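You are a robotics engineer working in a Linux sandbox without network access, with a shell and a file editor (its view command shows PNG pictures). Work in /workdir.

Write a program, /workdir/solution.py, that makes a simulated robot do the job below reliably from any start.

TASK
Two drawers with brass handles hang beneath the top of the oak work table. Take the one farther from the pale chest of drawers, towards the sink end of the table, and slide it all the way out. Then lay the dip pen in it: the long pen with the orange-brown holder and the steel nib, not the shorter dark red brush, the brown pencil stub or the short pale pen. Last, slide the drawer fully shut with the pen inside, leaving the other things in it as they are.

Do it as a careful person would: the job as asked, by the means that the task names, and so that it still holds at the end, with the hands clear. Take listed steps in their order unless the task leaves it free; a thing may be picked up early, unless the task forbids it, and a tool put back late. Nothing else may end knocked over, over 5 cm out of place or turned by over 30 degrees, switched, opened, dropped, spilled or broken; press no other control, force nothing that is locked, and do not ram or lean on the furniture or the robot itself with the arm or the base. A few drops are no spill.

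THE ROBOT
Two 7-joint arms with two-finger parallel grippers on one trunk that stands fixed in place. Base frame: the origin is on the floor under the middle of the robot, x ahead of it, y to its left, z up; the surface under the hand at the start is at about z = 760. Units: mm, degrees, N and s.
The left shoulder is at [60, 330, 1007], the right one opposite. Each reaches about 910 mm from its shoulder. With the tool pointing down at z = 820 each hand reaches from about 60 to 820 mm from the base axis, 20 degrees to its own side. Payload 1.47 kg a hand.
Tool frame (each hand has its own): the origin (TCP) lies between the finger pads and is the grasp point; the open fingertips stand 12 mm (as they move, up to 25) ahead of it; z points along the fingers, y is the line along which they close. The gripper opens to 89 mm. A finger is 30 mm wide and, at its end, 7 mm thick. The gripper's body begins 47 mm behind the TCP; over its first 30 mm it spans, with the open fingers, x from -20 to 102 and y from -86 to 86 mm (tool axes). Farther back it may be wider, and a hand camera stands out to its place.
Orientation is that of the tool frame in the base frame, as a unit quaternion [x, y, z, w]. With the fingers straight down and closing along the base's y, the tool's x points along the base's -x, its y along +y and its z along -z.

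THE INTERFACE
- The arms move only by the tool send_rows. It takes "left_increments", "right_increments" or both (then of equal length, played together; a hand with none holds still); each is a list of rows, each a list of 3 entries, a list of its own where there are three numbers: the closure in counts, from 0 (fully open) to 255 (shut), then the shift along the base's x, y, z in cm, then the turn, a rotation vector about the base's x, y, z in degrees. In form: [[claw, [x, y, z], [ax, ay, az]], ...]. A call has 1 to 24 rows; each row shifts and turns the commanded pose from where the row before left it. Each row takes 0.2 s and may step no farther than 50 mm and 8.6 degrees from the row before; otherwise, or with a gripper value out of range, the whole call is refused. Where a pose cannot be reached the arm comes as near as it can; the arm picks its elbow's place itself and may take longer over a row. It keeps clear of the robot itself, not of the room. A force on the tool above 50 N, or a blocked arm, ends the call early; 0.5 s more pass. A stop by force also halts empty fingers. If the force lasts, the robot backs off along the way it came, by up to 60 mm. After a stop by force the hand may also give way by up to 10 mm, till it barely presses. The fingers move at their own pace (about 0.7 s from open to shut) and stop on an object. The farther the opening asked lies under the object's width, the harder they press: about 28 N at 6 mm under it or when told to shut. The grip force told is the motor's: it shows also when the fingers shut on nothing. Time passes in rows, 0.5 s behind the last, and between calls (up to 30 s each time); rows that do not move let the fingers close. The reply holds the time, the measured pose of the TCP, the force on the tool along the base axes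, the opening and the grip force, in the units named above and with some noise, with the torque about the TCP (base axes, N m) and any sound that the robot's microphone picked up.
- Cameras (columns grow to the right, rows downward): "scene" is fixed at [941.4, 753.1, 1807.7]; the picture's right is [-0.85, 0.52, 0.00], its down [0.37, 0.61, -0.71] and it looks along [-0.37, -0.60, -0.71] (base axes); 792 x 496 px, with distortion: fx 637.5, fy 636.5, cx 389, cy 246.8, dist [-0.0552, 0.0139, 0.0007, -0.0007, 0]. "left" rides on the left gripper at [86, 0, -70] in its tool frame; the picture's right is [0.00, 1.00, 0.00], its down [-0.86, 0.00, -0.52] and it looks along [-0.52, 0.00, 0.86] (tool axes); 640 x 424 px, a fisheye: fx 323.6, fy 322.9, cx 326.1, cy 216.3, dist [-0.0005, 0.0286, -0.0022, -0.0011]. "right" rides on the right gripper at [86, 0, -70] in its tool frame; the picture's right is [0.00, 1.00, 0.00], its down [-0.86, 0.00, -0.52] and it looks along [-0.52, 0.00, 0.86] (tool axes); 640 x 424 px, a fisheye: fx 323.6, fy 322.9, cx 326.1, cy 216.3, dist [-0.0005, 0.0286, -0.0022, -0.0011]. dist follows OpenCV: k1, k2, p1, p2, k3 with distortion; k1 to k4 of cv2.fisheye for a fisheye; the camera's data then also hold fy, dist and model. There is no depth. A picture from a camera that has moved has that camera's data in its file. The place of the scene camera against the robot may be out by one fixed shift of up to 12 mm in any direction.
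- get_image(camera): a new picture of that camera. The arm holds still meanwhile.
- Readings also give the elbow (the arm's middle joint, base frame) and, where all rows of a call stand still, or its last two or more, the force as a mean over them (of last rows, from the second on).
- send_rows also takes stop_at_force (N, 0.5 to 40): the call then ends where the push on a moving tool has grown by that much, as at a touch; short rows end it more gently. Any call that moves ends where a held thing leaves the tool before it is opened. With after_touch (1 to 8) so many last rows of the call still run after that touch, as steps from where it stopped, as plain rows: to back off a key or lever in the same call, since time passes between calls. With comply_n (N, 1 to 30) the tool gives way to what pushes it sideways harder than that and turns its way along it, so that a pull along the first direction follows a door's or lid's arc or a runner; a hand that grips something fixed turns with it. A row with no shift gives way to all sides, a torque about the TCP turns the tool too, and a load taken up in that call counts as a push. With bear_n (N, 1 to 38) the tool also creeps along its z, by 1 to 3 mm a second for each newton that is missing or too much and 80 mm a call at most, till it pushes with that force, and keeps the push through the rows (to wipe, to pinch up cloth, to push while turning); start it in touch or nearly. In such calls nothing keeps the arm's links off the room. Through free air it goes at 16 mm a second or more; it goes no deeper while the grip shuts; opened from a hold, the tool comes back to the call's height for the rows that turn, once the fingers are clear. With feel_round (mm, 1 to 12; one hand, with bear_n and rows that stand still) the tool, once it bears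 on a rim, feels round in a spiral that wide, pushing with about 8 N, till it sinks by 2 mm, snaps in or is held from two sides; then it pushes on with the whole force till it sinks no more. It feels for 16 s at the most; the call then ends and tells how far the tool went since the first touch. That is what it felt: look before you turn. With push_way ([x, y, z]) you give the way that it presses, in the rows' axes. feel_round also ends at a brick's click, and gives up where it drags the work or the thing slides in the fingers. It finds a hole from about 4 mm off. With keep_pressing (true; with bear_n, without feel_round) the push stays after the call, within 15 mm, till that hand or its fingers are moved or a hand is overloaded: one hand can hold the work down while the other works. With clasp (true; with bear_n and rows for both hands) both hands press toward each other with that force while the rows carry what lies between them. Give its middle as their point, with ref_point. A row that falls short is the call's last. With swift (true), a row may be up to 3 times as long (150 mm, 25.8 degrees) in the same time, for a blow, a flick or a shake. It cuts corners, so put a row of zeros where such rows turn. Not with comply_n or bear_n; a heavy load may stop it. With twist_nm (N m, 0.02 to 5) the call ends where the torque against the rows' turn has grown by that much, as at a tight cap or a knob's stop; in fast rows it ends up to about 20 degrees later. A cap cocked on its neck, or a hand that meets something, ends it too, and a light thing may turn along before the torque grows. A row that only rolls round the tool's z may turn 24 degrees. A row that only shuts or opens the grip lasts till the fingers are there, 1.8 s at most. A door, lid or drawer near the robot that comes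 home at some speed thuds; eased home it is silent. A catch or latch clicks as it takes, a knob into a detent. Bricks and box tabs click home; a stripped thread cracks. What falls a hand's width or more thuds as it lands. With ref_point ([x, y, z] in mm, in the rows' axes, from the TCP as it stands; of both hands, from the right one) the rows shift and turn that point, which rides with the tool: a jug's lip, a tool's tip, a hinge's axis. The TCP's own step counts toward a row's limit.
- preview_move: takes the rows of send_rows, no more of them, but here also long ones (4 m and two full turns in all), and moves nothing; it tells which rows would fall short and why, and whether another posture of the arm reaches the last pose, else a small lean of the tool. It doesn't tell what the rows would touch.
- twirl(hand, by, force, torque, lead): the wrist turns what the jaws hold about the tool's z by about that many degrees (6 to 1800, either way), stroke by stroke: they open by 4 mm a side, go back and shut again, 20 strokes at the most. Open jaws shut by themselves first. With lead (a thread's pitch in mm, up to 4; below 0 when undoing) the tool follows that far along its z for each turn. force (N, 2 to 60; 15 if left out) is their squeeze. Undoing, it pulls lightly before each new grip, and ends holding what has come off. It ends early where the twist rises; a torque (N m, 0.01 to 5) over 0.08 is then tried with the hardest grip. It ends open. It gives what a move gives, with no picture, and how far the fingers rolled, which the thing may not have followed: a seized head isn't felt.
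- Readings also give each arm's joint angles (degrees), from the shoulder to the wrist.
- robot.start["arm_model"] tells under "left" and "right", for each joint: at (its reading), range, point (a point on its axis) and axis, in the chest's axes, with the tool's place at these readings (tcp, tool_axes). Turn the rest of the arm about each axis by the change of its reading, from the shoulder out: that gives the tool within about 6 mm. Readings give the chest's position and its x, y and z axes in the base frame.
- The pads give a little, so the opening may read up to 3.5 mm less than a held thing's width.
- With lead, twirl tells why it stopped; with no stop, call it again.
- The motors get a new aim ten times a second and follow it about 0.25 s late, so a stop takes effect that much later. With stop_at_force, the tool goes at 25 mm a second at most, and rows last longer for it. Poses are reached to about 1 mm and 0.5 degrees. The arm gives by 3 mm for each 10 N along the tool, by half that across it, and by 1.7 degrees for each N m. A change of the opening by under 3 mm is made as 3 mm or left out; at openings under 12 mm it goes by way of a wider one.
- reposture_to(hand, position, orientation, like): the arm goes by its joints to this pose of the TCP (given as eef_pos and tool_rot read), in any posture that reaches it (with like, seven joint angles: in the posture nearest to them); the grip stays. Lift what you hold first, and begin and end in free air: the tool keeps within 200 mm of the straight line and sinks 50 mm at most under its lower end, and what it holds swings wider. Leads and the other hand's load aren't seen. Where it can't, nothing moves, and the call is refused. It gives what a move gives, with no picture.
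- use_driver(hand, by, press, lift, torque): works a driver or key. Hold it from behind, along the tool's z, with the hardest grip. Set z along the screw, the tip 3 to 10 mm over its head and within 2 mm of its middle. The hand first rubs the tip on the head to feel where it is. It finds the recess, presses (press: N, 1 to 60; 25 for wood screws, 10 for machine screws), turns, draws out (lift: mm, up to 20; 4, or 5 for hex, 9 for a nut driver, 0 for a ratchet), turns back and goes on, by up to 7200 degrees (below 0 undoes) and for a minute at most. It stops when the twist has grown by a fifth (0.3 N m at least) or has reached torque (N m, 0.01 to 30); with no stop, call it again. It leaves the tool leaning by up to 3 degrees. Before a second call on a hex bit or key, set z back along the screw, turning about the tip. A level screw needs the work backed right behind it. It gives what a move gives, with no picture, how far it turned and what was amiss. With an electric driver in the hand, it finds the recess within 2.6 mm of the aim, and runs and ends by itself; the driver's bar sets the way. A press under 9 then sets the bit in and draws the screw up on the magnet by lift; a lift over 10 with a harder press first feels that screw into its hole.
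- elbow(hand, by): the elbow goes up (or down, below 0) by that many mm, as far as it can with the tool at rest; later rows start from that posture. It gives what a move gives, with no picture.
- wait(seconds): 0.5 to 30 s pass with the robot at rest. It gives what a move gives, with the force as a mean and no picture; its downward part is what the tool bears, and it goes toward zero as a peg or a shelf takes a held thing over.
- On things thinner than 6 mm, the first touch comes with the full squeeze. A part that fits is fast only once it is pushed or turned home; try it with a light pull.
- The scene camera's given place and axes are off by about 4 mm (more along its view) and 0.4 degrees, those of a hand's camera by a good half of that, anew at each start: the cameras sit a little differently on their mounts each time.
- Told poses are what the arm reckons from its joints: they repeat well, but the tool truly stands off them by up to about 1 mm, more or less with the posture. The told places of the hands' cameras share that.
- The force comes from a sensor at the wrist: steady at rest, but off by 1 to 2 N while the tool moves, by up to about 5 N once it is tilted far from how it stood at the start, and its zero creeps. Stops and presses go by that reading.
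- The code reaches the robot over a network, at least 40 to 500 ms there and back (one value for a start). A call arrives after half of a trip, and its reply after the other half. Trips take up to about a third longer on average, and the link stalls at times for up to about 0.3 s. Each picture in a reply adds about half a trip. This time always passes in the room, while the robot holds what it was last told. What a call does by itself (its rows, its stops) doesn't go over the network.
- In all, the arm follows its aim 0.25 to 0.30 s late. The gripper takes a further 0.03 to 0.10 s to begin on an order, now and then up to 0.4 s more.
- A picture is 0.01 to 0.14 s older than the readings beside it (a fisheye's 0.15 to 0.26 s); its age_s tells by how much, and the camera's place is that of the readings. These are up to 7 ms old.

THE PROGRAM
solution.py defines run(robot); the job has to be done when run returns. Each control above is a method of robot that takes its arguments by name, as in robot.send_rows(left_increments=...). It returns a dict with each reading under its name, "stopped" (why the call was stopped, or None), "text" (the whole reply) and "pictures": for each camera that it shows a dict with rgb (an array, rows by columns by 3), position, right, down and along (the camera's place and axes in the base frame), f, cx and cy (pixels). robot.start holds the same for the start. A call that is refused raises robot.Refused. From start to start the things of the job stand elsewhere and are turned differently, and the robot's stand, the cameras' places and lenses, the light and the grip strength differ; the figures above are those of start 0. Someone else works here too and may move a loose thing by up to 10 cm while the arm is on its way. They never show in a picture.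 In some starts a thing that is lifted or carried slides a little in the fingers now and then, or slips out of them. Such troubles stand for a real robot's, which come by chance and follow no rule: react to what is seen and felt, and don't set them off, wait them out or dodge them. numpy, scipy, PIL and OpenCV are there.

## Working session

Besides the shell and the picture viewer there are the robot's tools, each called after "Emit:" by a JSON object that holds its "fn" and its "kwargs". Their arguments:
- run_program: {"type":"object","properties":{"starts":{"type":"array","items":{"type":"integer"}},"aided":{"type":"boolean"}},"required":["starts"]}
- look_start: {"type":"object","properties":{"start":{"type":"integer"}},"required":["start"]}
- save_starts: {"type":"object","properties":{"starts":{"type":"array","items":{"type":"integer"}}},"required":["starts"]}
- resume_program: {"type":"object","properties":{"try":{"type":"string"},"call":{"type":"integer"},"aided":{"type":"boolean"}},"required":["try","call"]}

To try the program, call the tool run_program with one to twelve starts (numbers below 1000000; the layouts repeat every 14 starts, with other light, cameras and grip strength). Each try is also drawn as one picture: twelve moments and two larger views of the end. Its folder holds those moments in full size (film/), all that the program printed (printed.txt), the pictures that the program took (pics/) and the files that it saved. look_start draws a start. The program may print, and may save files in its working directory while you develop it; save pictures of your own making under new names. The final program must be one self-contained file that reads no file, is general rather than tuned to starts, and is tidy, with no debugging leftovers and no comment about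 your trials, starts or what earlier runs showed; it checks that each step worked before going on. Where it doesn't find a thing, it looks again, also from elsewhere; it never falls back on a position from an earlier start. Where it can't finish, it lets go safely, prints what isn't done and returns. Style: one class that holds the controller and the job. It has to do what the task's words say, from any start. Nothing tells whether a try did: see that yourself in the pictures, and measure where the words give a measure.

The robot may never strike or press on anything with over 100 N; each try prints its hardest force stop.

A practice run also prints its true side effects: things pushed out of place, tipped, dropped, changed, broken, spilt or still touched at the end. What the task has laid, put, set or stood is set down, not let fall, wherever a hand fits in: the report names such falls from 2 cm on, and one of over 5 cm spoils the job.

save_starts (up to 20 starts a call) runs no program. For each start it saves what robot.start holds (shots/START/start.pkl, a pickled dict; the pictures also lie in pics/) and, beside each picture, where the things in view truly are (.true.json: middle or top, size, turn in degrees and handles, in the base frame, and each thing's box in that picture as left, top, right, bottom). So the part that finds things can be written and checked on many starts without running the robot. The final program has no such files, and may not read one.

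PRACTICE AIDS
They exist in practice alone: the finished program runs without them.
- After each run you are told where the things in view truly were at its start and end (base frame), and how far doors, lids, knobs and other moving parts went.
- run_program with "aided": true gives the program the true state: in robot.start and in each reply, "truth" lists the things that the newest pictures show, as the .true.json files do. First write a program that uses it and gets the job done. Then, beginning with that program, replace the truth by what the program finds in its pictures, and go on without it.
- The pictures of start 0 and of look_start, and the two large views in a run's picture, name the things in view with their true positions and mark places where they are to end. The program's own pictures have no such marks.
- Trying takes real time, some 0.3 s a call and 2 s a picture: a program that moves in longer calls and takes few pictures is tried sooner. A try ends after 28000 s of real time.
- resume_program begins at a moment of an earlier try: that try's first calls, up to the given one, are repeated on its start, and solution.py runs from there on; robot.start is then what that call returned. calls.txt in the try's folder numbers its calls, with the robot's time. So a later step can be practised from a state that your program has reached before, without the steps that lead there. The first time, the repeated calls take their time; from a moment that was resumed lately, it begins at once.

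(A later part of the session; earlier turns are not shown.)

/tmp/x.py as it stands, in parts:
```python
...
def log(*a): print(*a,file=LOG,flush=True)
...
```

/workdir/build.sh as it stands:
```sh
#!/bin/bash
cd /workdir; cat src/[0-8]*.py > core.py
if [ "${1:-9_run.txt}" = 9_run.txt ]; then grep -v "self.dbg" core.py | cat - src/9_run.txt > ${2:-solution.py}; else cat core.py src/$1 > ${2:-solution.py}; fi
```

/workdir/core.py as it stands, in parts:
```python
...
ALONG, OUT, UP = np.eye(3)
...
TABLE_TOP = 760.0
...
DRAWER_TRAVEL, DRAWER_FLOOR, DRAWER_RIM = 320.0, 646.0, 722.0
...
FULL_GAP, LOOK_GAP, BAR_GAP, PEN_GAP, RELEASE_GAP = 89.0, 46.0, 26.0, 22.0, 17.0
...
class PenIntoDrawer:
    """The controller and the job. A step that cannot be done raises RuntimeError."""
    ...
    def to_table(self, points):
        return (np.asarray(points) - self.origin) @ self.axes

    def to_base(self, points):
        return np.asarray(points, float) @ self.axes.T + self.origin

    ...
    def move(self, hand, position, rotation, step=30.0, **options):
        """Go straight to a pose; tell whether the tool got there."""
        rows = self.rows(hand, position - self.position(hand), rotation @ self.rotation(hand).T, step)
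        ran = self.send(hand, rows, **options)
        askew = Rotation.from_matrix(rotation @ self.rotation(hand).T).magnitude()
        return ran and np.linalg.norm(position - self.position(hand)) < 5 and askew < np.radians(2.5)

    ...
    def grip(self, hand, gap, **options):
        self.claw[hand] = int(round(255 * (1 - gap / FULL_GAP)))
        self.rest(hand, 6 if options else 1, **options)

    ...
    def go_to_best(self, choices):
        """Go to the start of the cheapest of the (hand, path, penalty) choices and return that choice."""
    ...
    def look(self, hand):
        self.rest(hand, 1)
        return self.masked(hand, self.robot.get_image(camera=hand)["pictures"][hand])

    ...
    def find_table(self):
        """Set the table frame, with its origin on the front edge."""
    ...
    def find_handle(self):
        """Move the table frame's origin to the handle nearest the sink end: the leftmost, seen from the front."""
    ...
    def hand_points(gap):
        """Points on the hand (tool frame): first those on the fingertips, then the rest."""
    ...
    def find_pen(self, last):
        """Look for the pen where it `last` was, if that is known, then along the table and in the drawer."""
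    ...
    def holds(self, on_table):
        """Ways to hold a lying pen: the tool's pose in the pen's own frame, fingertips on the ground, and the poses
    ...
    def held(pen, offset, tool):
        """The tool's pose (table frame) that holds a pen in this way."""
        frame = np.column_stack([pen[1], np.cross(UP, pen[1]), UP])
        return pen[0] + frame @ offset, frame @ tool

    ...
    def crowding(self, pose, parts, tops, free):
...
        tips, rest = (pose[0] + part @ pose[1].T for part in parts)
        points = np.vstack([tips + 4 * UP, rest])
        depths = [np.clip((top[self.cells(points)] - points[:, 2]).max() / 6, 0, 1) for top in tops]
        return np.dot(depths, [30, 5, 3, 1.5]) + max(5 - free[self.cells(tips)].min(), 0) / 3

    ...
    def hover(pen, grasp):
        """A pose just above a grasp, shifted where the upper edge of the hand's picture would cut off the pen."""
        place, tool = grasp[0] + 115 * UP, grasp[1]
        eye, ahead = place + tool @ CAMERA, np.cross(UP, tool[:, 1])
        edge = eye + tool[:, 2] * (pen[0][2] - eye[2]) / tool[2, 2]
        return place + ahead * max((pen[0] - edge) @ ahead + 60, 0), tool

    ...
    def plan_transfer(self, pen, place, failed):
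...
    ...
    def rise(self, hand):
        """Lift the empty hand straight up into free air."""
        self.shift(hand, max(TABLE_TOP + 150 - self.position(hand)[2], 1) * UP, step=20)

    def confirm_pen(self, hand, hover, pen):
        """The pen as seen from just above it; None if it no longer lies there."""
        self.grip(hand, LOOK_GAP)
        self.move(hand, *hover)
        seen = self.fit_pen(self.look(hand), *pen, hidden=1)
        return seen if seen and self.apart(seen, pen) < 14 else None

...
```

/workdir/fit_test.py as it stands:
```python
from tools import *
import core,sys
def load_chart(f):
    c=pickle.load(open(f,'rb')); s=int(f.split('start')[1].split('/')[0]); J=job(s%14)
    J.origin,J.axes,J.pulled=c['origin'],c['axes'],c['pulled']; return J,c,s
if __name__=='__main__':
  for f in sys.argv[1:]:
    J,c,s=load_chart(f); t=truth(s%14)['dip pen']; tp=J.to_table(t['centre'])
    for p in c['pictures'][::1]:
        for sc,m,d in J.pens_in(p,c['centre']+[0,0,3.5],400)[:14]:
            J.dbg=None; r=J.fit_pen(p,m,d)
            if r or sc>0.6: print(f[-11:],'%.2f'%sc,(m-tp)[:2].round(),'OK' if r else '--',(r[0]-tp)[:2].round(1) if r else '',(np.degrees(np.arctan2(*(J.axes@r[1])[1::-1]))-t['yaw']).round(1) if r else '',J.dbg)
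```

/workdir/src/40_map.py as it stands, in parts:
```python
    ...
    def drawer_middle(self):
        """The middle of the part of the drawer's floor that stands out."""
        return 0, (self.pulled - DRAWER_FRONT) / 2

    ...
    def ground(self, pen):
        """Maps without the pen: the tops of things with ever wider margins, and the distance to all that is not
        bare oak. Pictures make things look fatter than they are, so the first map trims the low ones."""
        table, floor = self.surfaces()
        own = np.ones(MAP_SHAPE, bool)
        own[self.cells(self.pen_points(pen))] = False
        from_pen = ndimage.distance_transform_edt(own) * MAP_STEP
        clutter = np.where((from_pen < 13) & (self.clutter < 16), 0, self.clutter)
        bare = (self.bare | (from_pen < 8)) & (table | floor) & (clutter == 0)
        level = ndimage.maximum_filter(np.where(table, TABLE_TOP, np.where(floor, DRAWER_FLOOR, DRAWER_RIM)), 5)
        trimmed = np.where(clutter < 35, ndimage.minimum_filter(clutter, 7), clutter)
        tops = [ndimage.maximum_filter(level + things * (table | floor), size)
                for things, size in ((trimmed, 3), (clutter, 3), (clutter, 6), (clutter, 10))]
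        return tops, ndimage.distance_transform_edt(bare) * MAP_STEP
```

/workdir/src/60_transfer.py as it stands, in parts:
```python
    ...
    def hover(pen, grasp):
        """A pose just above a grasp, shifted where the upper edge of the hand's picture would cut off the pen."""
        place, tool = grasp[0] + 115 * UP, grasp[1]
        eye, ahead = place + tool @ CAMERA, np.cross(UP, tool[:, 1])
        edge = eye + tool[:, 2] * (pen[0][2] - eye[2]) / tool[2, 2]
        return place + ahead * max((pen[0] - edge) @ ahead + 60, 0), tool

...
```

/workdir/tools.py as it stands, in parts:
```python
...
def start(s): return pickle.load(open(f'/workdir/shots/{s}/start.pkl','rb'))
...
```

View /workdir/pics/a.png

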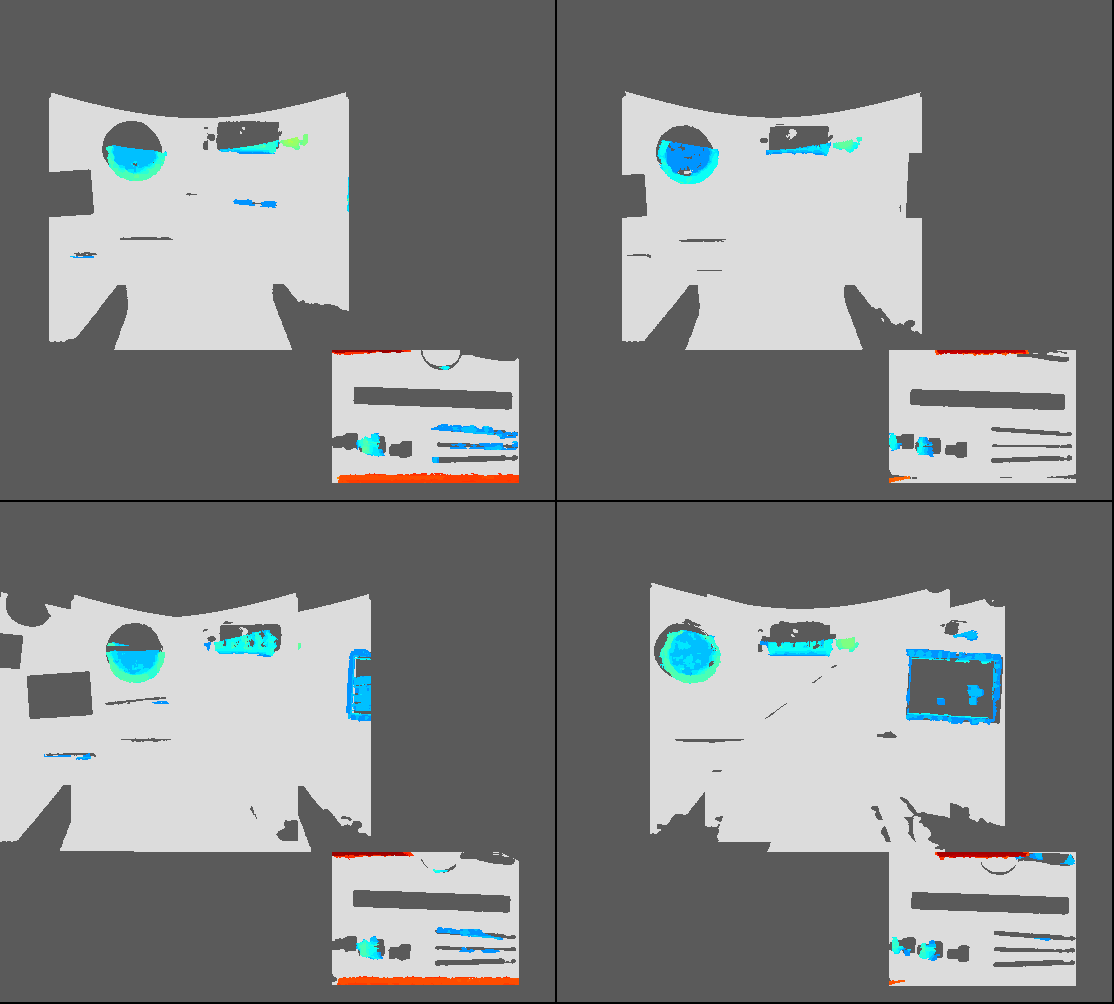

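```bash
cd /workdir; python3 - <<'E'
def sub(p,a,b):
    s=open(p).read(); assert s.count(a)==1,(p,a,s.count(a)); open(p,'w').write(s.replace(a,b))
m='src/40_map.py'
sub(m,"level = ndimage.maximum_filter(np.where(table, TABLE_TOP, np.where(floor, DRAWER_FLOOR, DRAWER_RIM)), 5)","level = np.where(table, TABLE_TOP, np.where(floor, DRAWER_FLOOR, DRAWER_RIM))\n        furniture = ndimage.maximum_filter(level, 5)")
sub(m,"ndimage.maximum_filter(level + things * (table | floor), size)","ndimage.maximum_filter(np.maximum(furniture, level + things * (table | floor)), size)")
E
./build.sh 9_log.txt; cat > pl_chk.py <<'E'
from fit_test import *
import re
from multiprocessing import Pool
cv2.setNumThreads(1)
def work(d):
    L=open(d+'/log.txt').read().split('\n'); n=0
    for l in L:
        n+=' chart ' in l
        m=re.search(r' find_pen .*-> \((\[.*?\]),(\[.*?\])',l)
        if m: break
    J,c,s=load_chart(f'{d}/chart{n}.pkl'); J.clutter=c['clutter'].astype(np.float32); J.bare=c['bare']; J.go=lambda h,q:True; J.park=lambda h:None
    d_=np.array(eval(m[2]),float); pen=(np.array(eval(m[1])),d_/np.linalg.norm(d_)); r=J.plan_transfer(pen,J.drawer_middle(),[])
    if not r:
        tops,free=J.ground(pen); sh=J.to_table(J.arms['right']['point'][1])
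        return d[5:]+' NO '+str([(int(h[0][0]),round(J.crowding(J.held(pen,*h),J.hand_points(22),tops,free)),round(np.linalg.norm(J.held(pen,*h)[0]-245*J.held(pen,*h)[1][:,2]-sh)-715)) for h,_ in J.holds(False)])
    return '%s s%d h%d @%s'%(d[9:],r[2][0][0],r[1][4][0][2],J.to_table(r[1][-2][0])[:2].round())
if __name__=='__main__':
    with Pool(2) as P: print(' | '.join(P.map(work,sorted(glob.glob('runs/025*')+glob.glob('runs/026*')),1)))
E
python3 pl_chk.py
```

```text
start107 s28 h820 @[-88. 133.] | start108 s-28 h820 @[-88. 130.] | start109 s-28 h820 @[-48. 142.] | start110 s-10 h820 @[-30. 129.] | start111 s-10 h820 @[-70. 132.] | start112 s10 h820 @[-70. 133.] | start113 s-28 h820 @[-78. 130.] | start114 s10 h820 @[-70. 135.] | start115 s10 h820 @[-10. 140.] | 026_start116 NO [(-28, 40, 52), (-28, 40, 52), (-10, 40, 35), (-10, 40, 35), (10, 40, 17), (10, 40, 17), (28, 0, 1), (28, 0, 1), (45, 0, -14), (45, 0, -14)] | start117 s10 h821 @[-30. 130.] | start118 s-28 h820 @[-88. 132.] | start119 s10 h820 @[-10. 136.] | start120 s-10 h820 @[-10. 135.]
```

```bash
cd /workdir; sed -i 's/(pen\[0\] - edge) @ ahead + 60, 0)/(pen[0] - edge) @ ahead + 41, 0)/' src/60_transfer.py; ./build.sh; cp solution.py final_b.py; awk 'length>120' solution.py; python3 -m pyflakes solution.py 2>&1 | head; wc -l solution.py; sed -n '/def ground/,/def pen_points/p' solution.py; sed -n '/planning the pen/,$p' solution.py
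```

```text
python3.13: No module named pyflakes
1164 solution.py
    def ground(self, pen):
        """Maps without the pen: the tops of things with ever wider margins, and the distance to all that is not
        bare oak. Pictures make things look fatter than they are, so the first map trims the low ones."""
        table, floor = self.surfaces()
        own = np.ones(MAP_SHAPE, bool)
        own[self.cells(self.pen_points(pen))] = False
        from_pen = ndimage.distance_transform_edt(own) * MAP_STEP
        clutter = np.where((from_pen < 13) & (self.clutter < 16), 0, self.clutter)
        bare = (self.bare | (from_pen < 8)) & (table | floor) & (clutter == 0)
        level = np.where(table, TABLE_TOP, np.where(floor, DRAWER_FLOOR, DRAWER_RIM))
        furniture = ndimage.maximum_filter(level, 5)
        trimmed = np.where(clutter < 35, ndimage.minimum_filter(clutter, 7), clutter)
        tops = [ndimage.maximum_filter(np.maximum(furniture, level + things * (table | floor)), size)
                for things, size in ((trimmed, 3), (clutter, 3), (clutter, 6), (clutter, 10))]
        return tops, ndimage.distance_transform_edt(bare) * MAP_STEP

    # ------------------------------------------------------------------ finding the pen

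    @staticmethod
    def pen_points(pen):
    # ------------------------------------------------------------------ planning the pen's way

    def holds(self, on_table):
        """Ways to hold a lying pen: the tool's pose in the pen's own frame, fingertips on the ground, and the poses
        that lead to it, each with a cost.

        The pen may tip out of tilted fingers or a hold near its end, so those serve only to shift it low on the table.
        The open fingers may come down to one side, off a thing beside the pen, or askew, to reach farther:
        as they close they bring it into line."""
        tips = self.hand_points(PEN_GAP)[0]
        places = (-65, -45, -28, -10, 10, 28, 45, 58, 70) if on_table else (-28, -10, 10, 28, 45)
        pitches = (0, -12, 12, -24, 24, -36, 36) if on_table else (0,)
        for place, side, pitch in itertools.product(places, (-1, 1), pitches):
            tool = self.turn(OUT, pitch) @ self.tool_frame(-UP, side * ALONG)
            pinch = tool[0, 2] * (FINGERTIP - PEN_RADIUS) + 8 * np.sign(pitch)
            offset = np.array([-pinch, 0, -(tips @ tool.T)[:, 2].min() - PEN_RADIUS])
            cost = abs(pitch) / 8 + (pitch > 0) + max(abs(place) - 10, 0) / 15
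            ways = [(0, 0), (-3.5, 0), (3.5, 0)] + [(0, skew) for skew in (-30, -15, 15, 30) if abs(pitch) > 20]
            entries = [((self.turn(UP, skew) @ offset + [place, aside, 0], self.turn(UP, skew) @ tool),
                        cost + abs(aside) / 3 + abs(skew) / 10) for aside, skew in ways]
            yield entries[0][0], entries

    @staticmethod
    def held(pen, offset, tool):
        """The tool's pose (table frame) that holds a pen in this way."""
        frame = np.column_stack([pen[1], np.cross(UP, pen[1]), UP])
        return pen[0] + frame @ offset, frame @ tool

    def spots(self, place, free):
        """Poses for the pen round a place, each with a cost for lying near other things, a wall or an edge."""
        margin = ndimage.distance_transform_edt(self.surface_at(place)) * MAP_STEP
        steps = np.array(list(itertools.product(range(-150, 151, 10), range(-66, 67, 3), [0])))
        middles = steps + [place[0], place[1], self.level_at(place) + PEN_RADIUS]
        found = []
        for heading in range(0, 180, 5):
            direction = self.turn(UP, heading)[:, 0]
            cells = self.cells(self.pen_points((middles[:, None], direction)))
            lack, room = np.maximum(20 - free[cells], 0), margin[cells].min(1)
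            cost = (lack.mean(1) + lack.max(1)) / 4 + np.maximum(70 - room, 0) / 25 + np.hypot(*steps.T[:2]) / 400
            found += [(cost[i], middles[i], direction) for i in np.flatnonzero(room > 22)]
        spots = []
        for cost, middle, direction in sorted(found, key=CHEAPEST):
            if all(np.linalg.norm(middle - other[0][0]) > 35 for other in spots):
                spots += [((middle, direction), cost), ((middle, -direction), cost)]
            if len(spots) == 12:
                break
        return spots

    def crowding(self, pose, parts, tops, free):
        """A cost for the hand, set down in a pose, being near other things: 10 where it may touch them, 40 where it
        surely does."""
        tips, rest = (pose[0] + part @ pose[1].T for part in parts)
        points = np.vstack([tips + 4 * UP, rest])
        depths = [np.clip((top[self.cells(points)] - points[:, 2]).max() / 6, 0, 1) for top in tops]
        return np.dot(depths, [30, 5, 3, 1.5]) + max(5 - free[self.cells(tips)].min(), 0) / 3

    @staticmethod
    def hover(pen, grasp):
        """A pose just above a grasp, shifted where the upper edge of the hand's picture would cut off the pen."""
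        place, tool = grasp[0] + 115 * UP, grasp[1]
        eye, ahead = place + tool @ CAMERA, np.cross(UP, tool[:, 1])
        edge = eye + tool[:, 2] * (pen[0][2] - eye[2]) / tool[2, 2]
        return place + ahead * max((pen[0] - edge) @ ahead + 41, 0), tool

    def carry_path(self, grasp, release, crossing, body, top):
        """Poses (table frame) from over the grasp to over the release, as low as the things between allow.

        From the table to the drawer the way leads by the clear front strip and over the edge at `crossing`."""
        lane, edge, floor = grasp[0], release[0], grasp[0][2] + 18
        if grasp[0][1] < 0 < release[0][1]:
            lane = np.array([(3 * grasp[0][0] + crossing) / 4, max(grasp[0][1], -150), 0])
            edge, floor = np.array([crossing, -45, 0]), grasp[0][2] + 35
        path = [grasp, (lane, grasp[1]), (edge, release[1]), release]
        height = floor
        for (start, first), (end, last) in zip(path, path[1:]):
            spin = Rotation.from_matrix(last @ first.T).as_rotvec()
            for part in np.linspace(0, 1, 9):
                tool = Rotation.from_rotvec(spin * part).as_matrix() @ first
                points = (start + (end - start) * part) * [1, 1, 0] + body @ tool.T
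                height = max(height, (top[self.cells(points)] - points[:, 2]).max() + 15)
        return [(np.array([*place[:2], height]), tool) for place, tool in path], (height - floor) / 25

    def pairings(self, shoulder, pen, spots, tops, free, failed):
        """The best (cost, entry, release, the pen in the tool's frame) for an arm. Entries like those that have
        `failed` are avoided."""
        def stretch(pose):
            spare = REACH - np.linalg.norm(pose[0] - WRIST * pose[1][:, 2] - shoulder)
            return max(50 - spare, 0) / 15 if spare > 0 else np.inf

        taking, leaving = self.hand_points(PEN_GAP), self.hand_points(RELEASE_GAP)
        on_table = spots[0][0][0][1] < 0
        ranked = []
        for hold, entries in self.holds(on_table):
            load = self.pen_points((-hold[0], ALONG)) @ hold[1]
            grasps = []
            for (offset, tool), cost in entries:
                grasp = self.held(pen, offset, tool)
                crowded = self.crowding(grasp, taking, tops, free)
                for old_offset, old_tool in failed:
                    crowded += 2.5 * (abs(offset[0] - old_offset[0]) < 9) + (tool[:, 0] @ old_tool[:, 0] > 0)
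                if crowded < (25 if on_table else 11):
                    swept = (tops[0][self.cells(grasp[0] + load @ grasp[1].T)] > pen[0][2]).any()
                    grasps.append((cost + crowded + 6 * swept + stretch(grasp), (offset, tool)))
            cost, entry = min(grasps, key=CHEAPEST, default=(np.inf, None))
            pairs = []
            for spot, lack in spots:
                release = self.held(spot, *hold)
                if cost + stretch(release) < np.inf and spot[1] @ pen[1] > -0.95:
                    hemmed = self.crowding(release, leaving, tops, free)
                    pairs += [(cost + lack + hemmed + stretch(release), entry, release, load)] * int(hemmed < 25)
            ranked += sorted(pairs, key=CHEAPEST)[:3 if on_table else 8]
        return sorted(ranked, key=CHEAPEST)[:80]

    def plan_transfer(self, pen, place, failed):
        """Go to free air over the pen to bring it to a place; give the hand, its path and the entry,
        or None if there is no way."""
        tops, free = self.ground(pen)
        tips, rest = self.hand_points(PEN_GAP)
        spots = self.spots(place, free)
        choices = []
        for hand in HANDS:
            shoulder = self.to_table(self.arms[hand]["point"][1])
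            for cost, entry, release, load in self.pairings(shoulder, pen, spots, tops, free, failed):
                grasp = self.held(pen, *entry)
                body = np.vstack([tips[::3], rest[::5], load - PEN_RADIUS * UP @ grasp[1]])
                inward = (shoulder - grasp[0]) * [1, 1, 0] / np.linalg.norm(shoulder - grasp[0])
                approach, hover = (grasp[0] + 180 * UP + 60 * inward, grasp[1]), self.hover(pen, grasp)
                retreat = release[0] + 150 * UP, release[1]
                for crossing, risk in ((np.clip(release[0][0], -90, 90), 0), (np.clip(shoulder[0], -150, 150), 0.7)):
                    way, height = self.carry_path(grasp, release, crossing, body, tops[-1])
                    path = [(self.to_base(point), self.axes @ tool)
                            for point, tool in (approach, hover, grasp, *way, release, retreat)]
                    choices.append((hand, path, cost + risk + height, entry))
        choice = self.go_to_best(choices)
        return choice and (choice[0], choice[1], choice[3])

    # ------------------------------------------------------------------ moving the pen

    def set_down(self, hand, position):
        """Lower the tool till it touches, which should be at `position`; tell how far above that it stays."""
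        self.shift(hand, position + 12 * UP - self.position(hand), step=5, stop_at_force=6)
        for force in (3.5, 7):
            self.shift(hand, position - 6 * UP - self.position(hand), step=0.8, stop_at_force=force)
            if self.position(hand)[2] - position[2] < 3:
                break
        return self.position(hand)[2] - position[2]

    def has_pen(self, hand):
        return 1.5 < self.gap(hand) < 10

    def rise(self, hand):
        """Lift the empty hand straight up into free air."""
        self.shift(hand, max(TABLE_TOP + 150 - self.position(hand)[2], 1) * UP, step=20)

    def confirm_pen(self, hand, hover, pen):
        """The pen as seen from just above it; None if it no longer lies there."""
        self.grip(hand, LOOK_GAP)
        self.move(hand, *hover)
        seen = self.fit_pen(self.look(hand), *pen, hidden=1)
        return seen if seen and self.apart(seen, pen) < 14 else None

    def pick_up(self, hand, pen, entry):
        """Set the fingertips down on both sides of the pen and close them; tell whether they hold a thing as thick."""
        place, tool = self.held(pen, *entry)
        self.grip(hand, PEN_GAP)
        self.move(hand, self.to_base(place + 100 * UP), self.axes @ tool)
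        if self.set_down(hand, self.to_base(place)) > 16:
            return False
        self.grip(hand, 0)
        return self.has_pen(hand) and self.gap(hand) > 4

    def carry(self, hand, way, release):
        """Bring the held pen down on its spot; tell whether it stayed in the fingers all the way."""
        self.shift(hand, (way[0][0] - self.position(hand)) * UP, step=8)
        for pose in way[1:]:
            if not self.has_pen(hand):
                return False
            if not self.move(hand, *pose, step=20) and self.has_pen(hand):
                raise RuntimeError("the arm is held up on its way with the pen")
        if self.has_pen(hand) and self.set_down(hand, release[0]) > 18 and self.has_pen(hand):
            raise RuntimeError("the pen does not get down to its place")
        return self.has_pen(hand)

    def inside(self, pen):
        """Whether a pen lies wholly within the drawer's walls, which go on under the table top."""
        low, high = [-DRAWER_INNER, -np.inf, DRAWER_FLOOR], [DRAWER_INNER, self.pulled - DRAWER_FRONT, DRAWER_RIM]
        return self.box_distance(self.pen_points(pen), low, high).max() < 15

    def lies_in_drawer(self, hand):
        """Whether the pen is seen on the drawer's floor below the hand, first from where that is."""
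        self.grip(hand, FULL_GAP)
        below = self.to_table(self.position(hand))
        pen = self.pen_in([self.look(hand)], below, 120) or self.pen_in(self.survey(below), below, 250)
        return bool(pen) and self.inside(pen)

    # ------------------------------------------------------------------ the job

    def open_drawer(self):
        self.find_table()
        self.find_handle()
        self.work_drawer(DRAWER_TRAVEL)

    def transfer(self, pen, hand, path, entry):
        """Take the pen along a planned path and leave the hand empty in free air; tell what went amiss, if anything."""
        _, hover, _, *way, release, _ = path
        pen, amiss = self.confirm_pen(hand, hover, pen), None
        if not pen:
            amiss = "is not seen from close by"
        elif not self.pick_up(hand, pen, entry):
            amiss = "is not between the fingers"
        elif not self.carry(hand, way, release):
            amiss = "has slipped from the fingers"
        if pen:
            self.grip(hand, RELEASE_GAP)
            self.shift(hand, 30 * UP, step=5)
        self.rise(hand)
        return amiss

    def put_pen_in(self):
        """Lay the pen in the drawer, by way of the table's front if it lies awkwardly. One that is moved or
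        slips is looked for and taken up again."""
        drawer, front = self.drawer_middle(), self.before_robot(100, -150)
        if not self.survey(drawer):
            raise RuntimeError("neither hand can look into the drawer")
        last, failed, at_front, found_inside = None, [], False, 0
        for _ in range(14):
            pen = self.find_pen(last)
            last = pen[0]
            found_inside += self.inside(pen)
            if found_inside > 2 and self.inside(pen):
                print("The pen stays as it came to lie in the drawer: no hand gets hold of it there.")
                return
            place, plan = drawer, self.plan_transfer(pen, drawer, failed)
            if not plan and pen[0][1] < 0 and not at_front and self.survey(front):
                place, plan = front, self.plan_transfer(pen, front, failed)
            if not plan:
                self.survey(drawer)
                failed, at_front = failed[1:], False
                continue
            hand, path, entry = plan
            amiss = self.transfer(pen, hand, path, entry)
            if amiss:
                print(f"The pen {amiss}; looking for it again.")
            elif place is drawer and self.lies_in_drawer(hand):
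                return
            failed = failed[-2:] + [entry] if amiss else []
            last, at_front = self.to_table(self.position(hand)), place is front and not amiss
        raise RuntimeError("no hand gets the pen into the drawer")

    def shut_drawer(self):
        self.park(self.work_drawer(0))

    def let_go(self):
        """Set down or release whatever a hand holds, and draw it back."""
        for hand in HANDS:
            if self.claw[hand] == 255 and self.rotation(hand)[2, 2] < -0.5:
                place = self.to_table(self.position(hand))
                self.set_down(hand, self.to_base([place[0], place[1], self.level_at(place) + FINGERTIP]))
                self.grip(hand, RELEASE_GAP)
                self.rise(hand)
            elif self.claw[hand] == 255:
                self.leave_bar(hand)

    def do_job(self):
        steps = {"opening the drawer": self.open_drawer, "laying the pen in it": self.put_pen_in,
                 "shutting the drawer": self.shut_drawer}
        for index, step in enumerate(steps.values()):
            try:
                step()
            except (RuntimeError, self.robot.Refused) as trouble:
                print(f"Not done: {', '.join(list(steps)[index:])} ({trouble}).")
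                self.let_go()
                return
        print("Done: the pen lies in the shut drawer.")


def run(robot):
    PenIntoDrawer(robot).do_job()
```

```bash
cd /workdir; python3 - <<'E'
t=open('src/9_log.txt').read()
open('src/9_bottom.txt','w').write('''

import pickle
def run(robot):
    J=PenIntoDrawer(robot); J.find_table(); J.find_handle(); out=[]
    pen=J.find_pen(None); tops,free=J.ground(pen)
    H=[e[0][0] for h,e in J.holds(True) if h[1][2,2]<-.999 and round(h[0][0]) in (-65,-28,10,45,70)]
    H=[H[i] for i in np.random.default_rng(int(robot.start['left_eef_pos'][0])).permutation(len(H))]
    for side in (1,-1):
      for e in H:
        if e[1][0,0]*side<0: continue
        g=J.held(pen,*e)
        if J.crowding(g,J.hand_points(22),tops,free)>7: continue
        hv=J.hover(pen,g); path=[(J.to_base(p),J.axes@R) for p,R in (hv,g)]
        c=J.go_to_best([('right',path,0)])
        if not c: continue
        seen=J.confirm_pen('right',path[0],pen)
        if not seen:
            print('unseen'); J.grip('right',FULL_GAP); pen=J.find_pen(pen[0]); tops,free=J.ground(pen); continue
        pen=seen; place,tool=J.held(pen,*e); J.grip('right',PEN_GAP); J.move('right',J.to_base(place+100*UP),J.axes@tool)
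        J.move('right',J.to_base(place+2*UP),J.axes@tool,stop_at_force=5)
        out.append(dict(picture=J.look('right'),pen=pen,entry=e,origin=J.origin,axes=J.axes)); pickle.dump(out,open('bottom.pkl','wb'))
        J.rise('right')
    print(len(out))
''')
E
./build.sh 9_bottom.txt
```

```text
(no output)
```

Emit:
{"fn": "run_program", "kwargs": {"starts": [100,113,107,110,117,120]}}

```text
start 100: the program ran to its end; ended at 231 s after 145 calls; force stops 0; side effects: none; picture: runs/027_start100/film.png
truly, at the start (base frame, mm): pen drawer middle [906.0, -128.0, 665.0], slid to 0.0 (shut 0.0, open 320.0); dip pen middle [674.0, -428.0, 764.0], turned -45.0 degrees; brown pencil stub middle [470.0, -470.0, 762.0], turned -135.0 degrees; fine red brush middle [513.0, -513.0, 761.0], turned -135.0 degrees; slant palette middle [784.0, -525.0, 772.0], turned -135.0 degrees; natural sponge middle [849.0, -459.0, 779.0]; wooden cover middle [782.0, -526.0, 763.0], turned -135.0 degrees; gamboge lump middle [782.0, -542.0, 776.0], turned -135.0 degrees; cut glass dish middle [851.0, -458.0, 774.0], turned -135.0 degrees; gilt ink stick middle [727.0, -580.0, 764.0], turned -135.0 degrees; quill pen middle [379.0, -604.0, 763.0], turned -135.0 degrees; brass hook middle [833.0, -565.0, 812.0], turned to -0.0 degrees (shut 0.0, open 80.0)
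truly, at the end (base frame, mm): pen drawer middle [906.0, -128.0, 665.0], slid to 0.0 (shut 0.0, open 320.0); dip pen middle [674.0, -428.0, 764.0], turned -45.0 degrees; slant palette middle [784.0, -525.0, 772.0], turned -135.0 degrees; wooden cover middle [782.0, -526.0, 763.0], turned -135.0 degrees; gamboge lump middle [782.0, -542.0, 776.0], turned -135.0 degrees; fine red brush middle [513.0, -513.0, 761.0], turned -135.0 degrees; gilt ink stick middle [727.0, -580.0, 764.0], turned -135.0 degrees; natural sponge middle [849.0, -459.0, 779.0]; cut glass dish middle [851.0, -458.0, 774.0], turned -135.0 degrees; brown pencil stub middle [470.0, -470.0, 762.0], turned -135.0 degrees; brass hook middle [833.0, -565.0, 812.0], turned to -0.0 degrees (shut 0.0, open 80.0); brass drawer pull middle [836.0, -557.0, 779.0], turned to 0.0 degrees (shut 0.0, open 85.0); slate inkstone middle [612.0, -661.0, 770.0], turned -135.0 degrees; colour box lid middle [893.0, -615.0, 832.0], turned to -0.0 degrees (shut 0.0, open 100.0); colour box drawer middle [880.0, -602.0, 771.0], slid to 0.0 (shut 0.0, open 110.0); mahogany colour box middle [891.0, -613.0, 789.0], turned -135.0 degrees
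truly, parts that move: pen drawer slides from 0 (shut) to 320 (open) mm: 0 at the start, 0 to 0 on the way, 0 at the end; brass hook turns from 0 (shut) to 80 (open) degrees: -0 at the start, -0 to -0 on the way, -0 at the end; supply drawer slides from 0 (shut) to 320 (open) mm: 0 at the start, 0 to 0 on the way, 0 at the end; embosser lever turns from 0 (shut) to 50 (open) degrees: -0 at the start, -0 to -0 on the way, -0 at the end; colour box lid turns from 0 (shut) to 100 (open) degrees: -0 at the start, -0 to -0 on the way, -0 at the end; colour box drawer slides from 0 (shut) to 110 (open) mm: 0 at the start, 0 to 0 on the way, 0 at the end; right ribbon tab turns from 0 (shut) to 50 (open) degrees: -1 at the start, -1 to -1 on the way, -1 at the end; brass drawer pull turns from 0 (shut) to 85 (open) degrees: 0 at the start, 0 to 0 on the way, 0 at the end
9

start 113: the program ran to its end; ended at 296 s after 160 calls; force stops 0; side effects: none; picture: runs/027_start113/film.png
truly, at the start (base frame, mm): pen drawer middle [906.0, -128.0, 665.0], slid to 0.0 (shut 0.0, open 320.0); dip pen middle [675.0, -459.0, 764.0], turned 52.0 degrees; brown pencil stub middle [470.0, -470.0, 762.0], turned -135.0 degrees; fine red brush middle [513.0, -513.0, 761.0], turned -135.0 degrees
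truly, at the end (base frame, mm): pen drawer middle [906.0, -128.0, 665.0], slid to 0.0 (shut 0.0, open 320.0); dip pen middle [675.0, -459.0, 764.0], turned 52.0 degrees; gilt ink stick middle [727.0, -580.0, 764.0], turned -135.0 degrees; right ribbon tab middle [738.0, -574.0, 763.0], turned to -1.0 degrees (shut 0.0, open 50.0); slant palette middle [784.0, -525.0, 772.0], turned -135.0 degrees; gamboge lump middle [782.0, -542.0, 776.0], turned -135.0 degrees; wooden cover middle [782.0, -526.0, 763.0], turned -135.0 degrees; brass hook middle [833.0, -565.0, 812.0], turned to -0.0 degrees (shut 0.0, open 80.0); fine red brush middle [513.0, -513.0, 761.0], turned -135.0 degrees; brass drawer pull middle [836.0, -557.0, 779.0], turned to 0.0 degrees (shut 0.0, open 85.0); natural sponge middle [849.0, -459.0, 779.0]; slate inkstone middle [612.0, -661.0, 770.0], turned -135.0 degrees; cut glass dish middle [851.0, -458.0, 774.0], turned -135.0 degrees; brown pencil stub middle [470.0, -470.0, 762.0], turned -135.0 degrees; colour box lid middle [893.0, -615.0, 832.0], turned to -0.0 degrees (shut 0.0, open 100.0); colour box drawer middle [880.0, -602.0, 771.0], slid to 0.0 (shut 0.0, open 110.0)
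truly, parts that move: pen drawer slides from 0 (shut) to 320 (open) mm: 0 at the start, 0 to 0 on the way, 0 at the end; supply drawer slides from 0 (shut) to 320 (open) mm: 0 at the start, 0 to 0 on the way, 0 at the end; embosser lever turns from 0 (shut) to 50 (open) degrees: -0 at the start, -0 to -0 on the way, -0 at the end; brass hook turns from 0 (shut) to 80 (open) degrees: -0 at the start, -0 to -0 on the way, -0 at the end; brass drawer pull turns from 0 (shut) to 85 (open) degrees: 0 at the start, 0 to 0 on the way, 0 at the end; colour box lid turns from 0 (shut) to 100 (open) degrees: -0 at the start, -0 to -0 on the way, -0 at the end; colour box drawer slides from 0 (shut) to 110 (open) mm: 0 at the start, 0 to 0 on the way, 0 at the end; right ribbon tab turns from 0 (shut) to 50 (open) degrees: -1 at the start, -1 to -1 on the way, -1 at the end
unseen
unseen
7

start 107: the program ran to its end; ended at 327 s after 165 calls; force stops 0; side effects: none; picture: runs/027_start107/film.png
truly, at the start (base frame, mm): pen drawer middle [906.0, -128.0, 665.0], slid to 0.0 (shut 0.0, open 320.0); dip pen middle [653.0, -391.0, 764.0], turned 139.0 degrees; brown pencil stub middle [470.0, -470.0, 762.0], turned -135.0 degrees; fine red brush middle [513.0, -513.0, 761.0], turned -135.0 degrees; slant palette middle [784.0, -525.0, 772.0], turned -135.0 degrees; wooden cover middle [782.0, -526.0, 763.0], turned -135.0 degrees; natural sponge middle [849.0, -459.0, 779.0]; gamboge lump middle [782.0, -542.0, 776.0], turned -135.0 degrees; gilt ink stick middle [727.0, -580.0, 764.0], turned -135.0 degrees; right ribbon tab middle [738.0, -574.0, 763.0], turned to -1.0 degrees (shut 0.0, open 50.0); cut glass dish middle [851.0, -458.0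, 774.0], turned -135.0 degrees; quill pen middle [379.0, -604.0, 763.0], turned -135.0 degrees; slate inkstone middle [612.0, -661.0, 770.0], turned -135.0 degrees; brass hook middle [833.0, -565.0, 812.0], turned to -0.0 degrees (shut 0.0, open 80.0); watercolour block middle [931.0, -245.0, 765.0], turned -132.0 degrees
truly, at the end (base frame, mm): pen drawer middle [906.0, -128.0, 665.0], slid to 0.0 (shut 0.0, open 320.0); dip pen middle [653.0, -391.0, 764.0], turned 139.0 degrees; slant palette middle [784.0, -525.0, 772.0], turned -135.0 degrees; wooden cover middle [782.0, -526.0, 763.0], turned -135.0 degrees; gamboge lump middle [782.0, -542.0, 776.0], turned -135.0 degrees; natural sponge middle [849.0, -459.0, 779.0]; left ribbon tab middle [832.0, -485.0, 765.0], turned to -0.0 degrees (shut 0.0, open 50.0); cut glass dish middle [851.0, -458.0, 774.0], turned -135.0 degrees; right ribbon tab middle [738.0, -574.0, 763.0], turned to -1.0 degrees (shut 0.0, open 50.0); gilt ink stick middle [727.0, -580.0, 764.0], turned -135.0 degrees; fine red brush middle [513.0, -513.0, 761.0], turned -135.0 degrees; brass drawer pull middle [836.0, -557.0, 779.0], turned to 0.0 degrees (shut 0.0, open 85.0); brown pencil stub middle [470.0, -470.0, 762.0], turned -135.0 degrees; slate inkstone middle [612.0, -661.0, 770.0], turned -135.0 degrees; colour box lid middle [893.0, -615.0, 832.0], turned to -0.0 degrees (shut 0.0, open 100.0); colour box drawer middle [880.0, -602.0, 771.0], slid to 0.0 (shut 0.0, open 110.0)
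truly, parts that move: pen drawer slides from 0 (shut) to 320 (open) mm: 0 at the start, 0 to 0 on the way, 0 at the end; right ribbon tab turns from 0 (shut) to 50 (open) degrees: -1 at the start, -1 to -1 on the way, -1 at the end; brass hook turns from 0 (shut) to 80 (open) degrees: -0 at the start, -0 to -0 on the way, -0 at the end; supply drawer slides from 0 (shut) to 320 (open) mm: 0 at the start, 0 to 0 on the way, 0 at the end; embosser lever turns from 0 (shut) to 50 (open) degrees: -0 at the start, -0 to -0 on the way, -0 at the end; colour box lid turns from 0 (shut) to 100 (open) degrees: -0 at the start, -0 to -0 on the way, -0 at the end; colour box drawer slides from 0 (shut) to 110 (open) mm: 0 at the start, 0 to 0 on the way, 0 at the end; brass drawer pull turns from 0 (shut) to 85 (open) degrees: 0 at the start, 0 to 0 on the way, 0 at the end
unseen
9

start 110: the program ran to its end; ended at 274 s after 158 calls; force stops 0; side effects: none; picture: runs/027_start110/film.png
truly, at the start (base frame, mm): pen drawer middle [871.0, -164.0, 665.0], slid to 0.0 (shut 0.0, open 320.0); dip pen middle [679.0, -416.0, 764.0], turned 62.0 degrees; brown pencil stub middle [435.0, -505.0, 762.0], turned -135.0 degrees; fine red brush middle [478.0, -548.0, 761.0], turned -135.0 degrees
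truly, at the end (base frame, mm): pen drawer middle [871.0, -164.0, 665.0], slid to 0.0 (shut 0.0, open 320.0); dip pen middle [679.0, -416.0, 764.0], turned 62.0 degrees; natural sponge middle [814.0, -494.0, 779.0]; cut glass dish middle [815.0, -493.0, 774.0], turned -135.0 degrees; left ribbon tab middle [797.0, -520.0, 765.0], turned to -0.0 degrees (shut 0.0, open 50.0); slant palette middle [749.0, -561.0, 772.0], turned -135.0 degrees; wooden cover middle [747.0, -562.0, 763.0], turned -135.0 degrees; gamboge lump middle [747.0, -577.0, 776.0], turned -135.0 degrees; watercolour block middle [896.0, -281.0, 765.0], turned -132.0 degrees; brass hook middle [797.0, -601.0, 812.0], turned to -0.0 degrees (shut 0.0, open 80.0); brass drawer pull middle [801.0, -592.0, 779.0], turned to 0.0 degrees (shut 0.0, open 85.0); right ribbon tab middle [703.0, -609.0, 763.0], turned to -1.0 degrees (shut 0.0, open 50.0); gilt ink stick middle [691.0, -615.0, 764.0], turned -135.0 degrees; eraser middle [986.0, -350.0, 766.0], turned -123.0 degrees; fine red brush middle [478.0, -548.0, 761.0], turned -135.0 degrees; colour box lid middle [857.0, -650.0, 832.0], turned to -0.0 degrees (shut 0.0, open 100.0)
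truly, parts that move: pen drawer slides from 0 (shut) to 320 (open) mm: 0 at the start, 0 to 0 on the way, 0 at the end; supply drawer slides from 0 (shut) to 320 (open) mm: 0 at the start, 0 to 0 on the way, 0 at the end; brass hook turns from 0 (shut) to 80 (open) degrees: -0 at the start, -0 to -0 on the way, -0 at the end; brass drawer pull turns from 0 (shut) to 85 (open) degrees: 0 at the start, 0 to 0 on the way, 0 at the end; colour box lid turns from 0 (shut) to 100 (open) degrees: -0 at the start, -0 to -0 on the way, -0 at the end; colour box drawer slides from 0 (shut) to 110 (open) mm: 0 at the start, 0 to 0 on the way, 0 at the end; right ribbon tab turns from 0 (shut) to 50 (open) degrees: -1 at the start, -1 to -1 on the way, -1 at the end; left ribbon tab turns from 0 (shut) to 50 (open) degrees: -0 at the start, -0 to -0 on the way, -0 at the end
10

start 117: the program ran to its end; ended at 42 s after 30 calls; force stops 0; side effects: none; picture: runs/027_start117/film.png
truly, at the start (base frame, mm): pen drawer middle [836.0, -199.0, 665.0], slid to 0.0 (shut 0.0, open 320.0); dip pen middle [662.0, -533.0, 764.0], turned -136.0 degrees; brown pencil stub middle [400.0, -541.0, 762.0], turned -135.0 degrees; fine red brush middle [442.0, -583.0, 761.0], turned -135.0 degrees
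truly, at the end (base frame, mm): pen drawer middle [836.0, -199.0, 665.0], slid to 0.0 (shut 0.0, open 320.0); dip pen middle [662.0, -533.0, 764.0], turned -136.0 degrees; brown pencil stub middle [400.0, -541.0, 762.0], turned -135.0 degrees; fine red brush middle [442.0, -583.0, 761.0], turned -135.0 degrees; slant palette middle [714.0, -596.0, 772.0], turned -135.0 degrees; natural sponge middle [778.0, -530.0, 779.0]; wooden cover middle [712.0, -597.0, 763.0], turned -135.0 degrees; gamboge lump middle [711.0, -612.0, 776.0], turned -135.0 degrees; cut glass dish middle [780.0, -528.0, 774.0], turned -135.0 degrees; left ribbon tab middle [761.0, -555.0, 765.0], turned to -0.0 degrees (shut 0.0, open 50.0); right ribbon tab middle [668.0, -645.0, 763.0], turned to -1.0 degrees (shut 0.0, open 50.0); gilt ink stick middle [656.0, -651.0, 764.0], turned -135.0 degrees; brass hook middle [762.0, -636.0, 812.0], turned to -0.0 degrees (shut 0.0, open 80.0); brass drawer pull middle [765.0, -627.0, 779.0], turned to 0.0 degrees (shut 0.0, open 85.0); slate inkstone middle [541.0, -732.0, 770.0], turned -135.0 degrees; watercolour block middle [861.0, -316.0, 765.0], turned -132.0 degrees
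truly, parts that move: pen drawer slides from 0 (shut) to 320 (open) mm: 0 at the start, 0 to 0 on the way, 0 at the end; brass hook turns from 0 (shut) to 80 (open) degrees: -0 at the start, -0 to -0 on the way, -0 at the end; colour box lid turns from 0 (shut) to 100 (open) degrees: -0 at the start, -0 to -0 on the way, -0 at the end; colour box drawer slides from 0 (shut) to 110 (open) mm: 0 at the start, 0 to 0 on the way, 0 at the end; left ribbon tab turns from 0 (shut) to 50 (open) degrees: -0 at the start, -0 to -0 on the way, -0 at the end; right ribbon tab turns from 0 (shut) to 50 (open) degrees: -1 at the start, -1 to -1 on the way, -1 at the end; brass drawer pull turns from 0 (shut) to 85 (open) degrees: 0 at the start, 0 to 0 on the way, 0 at the end
0

start 120: the program ran to its end; ended at 373 s after 191 calls; force stops 0; side effects: none; picture: runs/027_start120/film.png
truly, at the start (base frame, mm): pen drawer middle [550.0, -732.0, 665.0], slid to 0.0 (shut 0.0, open 320.0); dip pen middle [234.0, -771.0, 764.0], turned -101.0 degrees; fine red brush middle [0.0, -725.0, 761.0], turned -180.0 degrees; brown pencil stub middle [0.0, -665.0, 762.0], turned -180.0 degrees; slant palette middle [183.0, -926.0, 772.0], turned 180.0 degrees; gamboge lump middle [170.0, -936.0, 776.0], turned -180.0 degrees; wooden cover middle [181.0, -925.0, 763.0], turned -180.0 degrees; natural sponge middle [275.0, -925.0, 779.0]; cut glass dish middle [278.0, -925.0, 774.0], turned -180.0 degrees; gilt ink stick middle [104.0, -924.0, 764.0], turned 180.0 degrees; right ribbon tab middle [116.0, -928.0, 763.0], turned to -1.0 degrees (shut 0.0, open 50.0); brass hook middle [189.0, -989.0, 812.0], turned to -0.0 degrees (shut 0.0, open 80.0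); brass drawer pull middle [197.0, -985.0, 779.0], turned to 0.0 degrees (shut 0.0, open 85.0); slate inkstone middle [-35.0, -900.0, 770.0], turned 180.0 degrees; colour box lid middle [196.0, -1066.0, 832.0], turned to -0.0 degrees (shut 0.0, open 100.0); watercolour block middle [485.0, -832.0, 765.0], turned -177.0 degrees
truly, at the end (base frame, mm): pen drawer middle [550.0, -732.0, 665.0], slid to 0.0 (shut 0.0, open 320.0); dip pen middle [234.0, -771.0, 764.0], turned -101.0 degrees; natural sponge middle [275.0, -925.0, 779.0]; slant palette middle [183.0, -926.0, 772.0], turned 180.0 degrees; cut glass dish middle [278.0, -925.0, 774.0], turned -180.0 degrees; left ribbon tab middle [245.0, -931.0, 765.0], turned to -0.0 degrees (shut 0.0, open 50.0); gamboge lump middle [170.0, -936.0, 776.0], turned -180.0 degrees; wooden cover middle [181.0, -925.0, 763.0], turned -180.0 degrees; brass hook middle [189.0, -989.0, 812.0], turned to -0.0 degrees (shut 0.0, open 80.0); brass drawer pull middle [197.0, -985.0, 779.0], turned to 0.0 degrees (shut 0.0, open 85.0); right ribbon tab middle [116.0, -928.0, 763.0], turned to -1.0 degrees (shut 0.0, open 50.0); gilt ink stick middle [104.0, -924.0, 764.0], turned 180.0 degrees; colour box lid middle [196.0, -1066.0, 832.0], turned to -0.0 degrees (shut 0.0, open 100.0); colour box drawer middle [196.0, -1048.0, 771.0], slid to 0.0 (shut 0.0, open 110.0); mahogany colour box middle [196.0, -1064.0, 789.0], turned 180.0 degrees; fine red brush middle [0.0, -725.0, 761.0], turned -180.0 degrees
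truly, parts that move: pen drawer slides from 0 (shut) to 320 (open) mm: 0 at the start, 0 to 0 on the way, 0 at the end; right ribbon tab turns from 0 (shut) to 50 (open) degrees: -1 at the start, -1 to -1 on the way, -1 at the end; brass hook turns from 0 (shut) to 80 (open) degrees: -0 at the start, -0 to -0 on the way, -0 at the end; brass drawer pull turns from 0 (shut) to 85 (open) degrees: 0 at the start, 0 to 0 on the way, 0 at the end; colour box lid turns from 0 (shut) to 100 (open) degrees: -0 at the start, -0 to -0 on the way, -0 at the end; colour box drawer slides from 0 (shut) to 110 (open) mm: 0 at the start, 0 to 0 on the way, 0 at the end; left ribbon tab turns from 0 (shut) to 50 (open) degrees: -0 at the start, -0 to -0 on the way, -0 at the end
unseen
unseen
8
```

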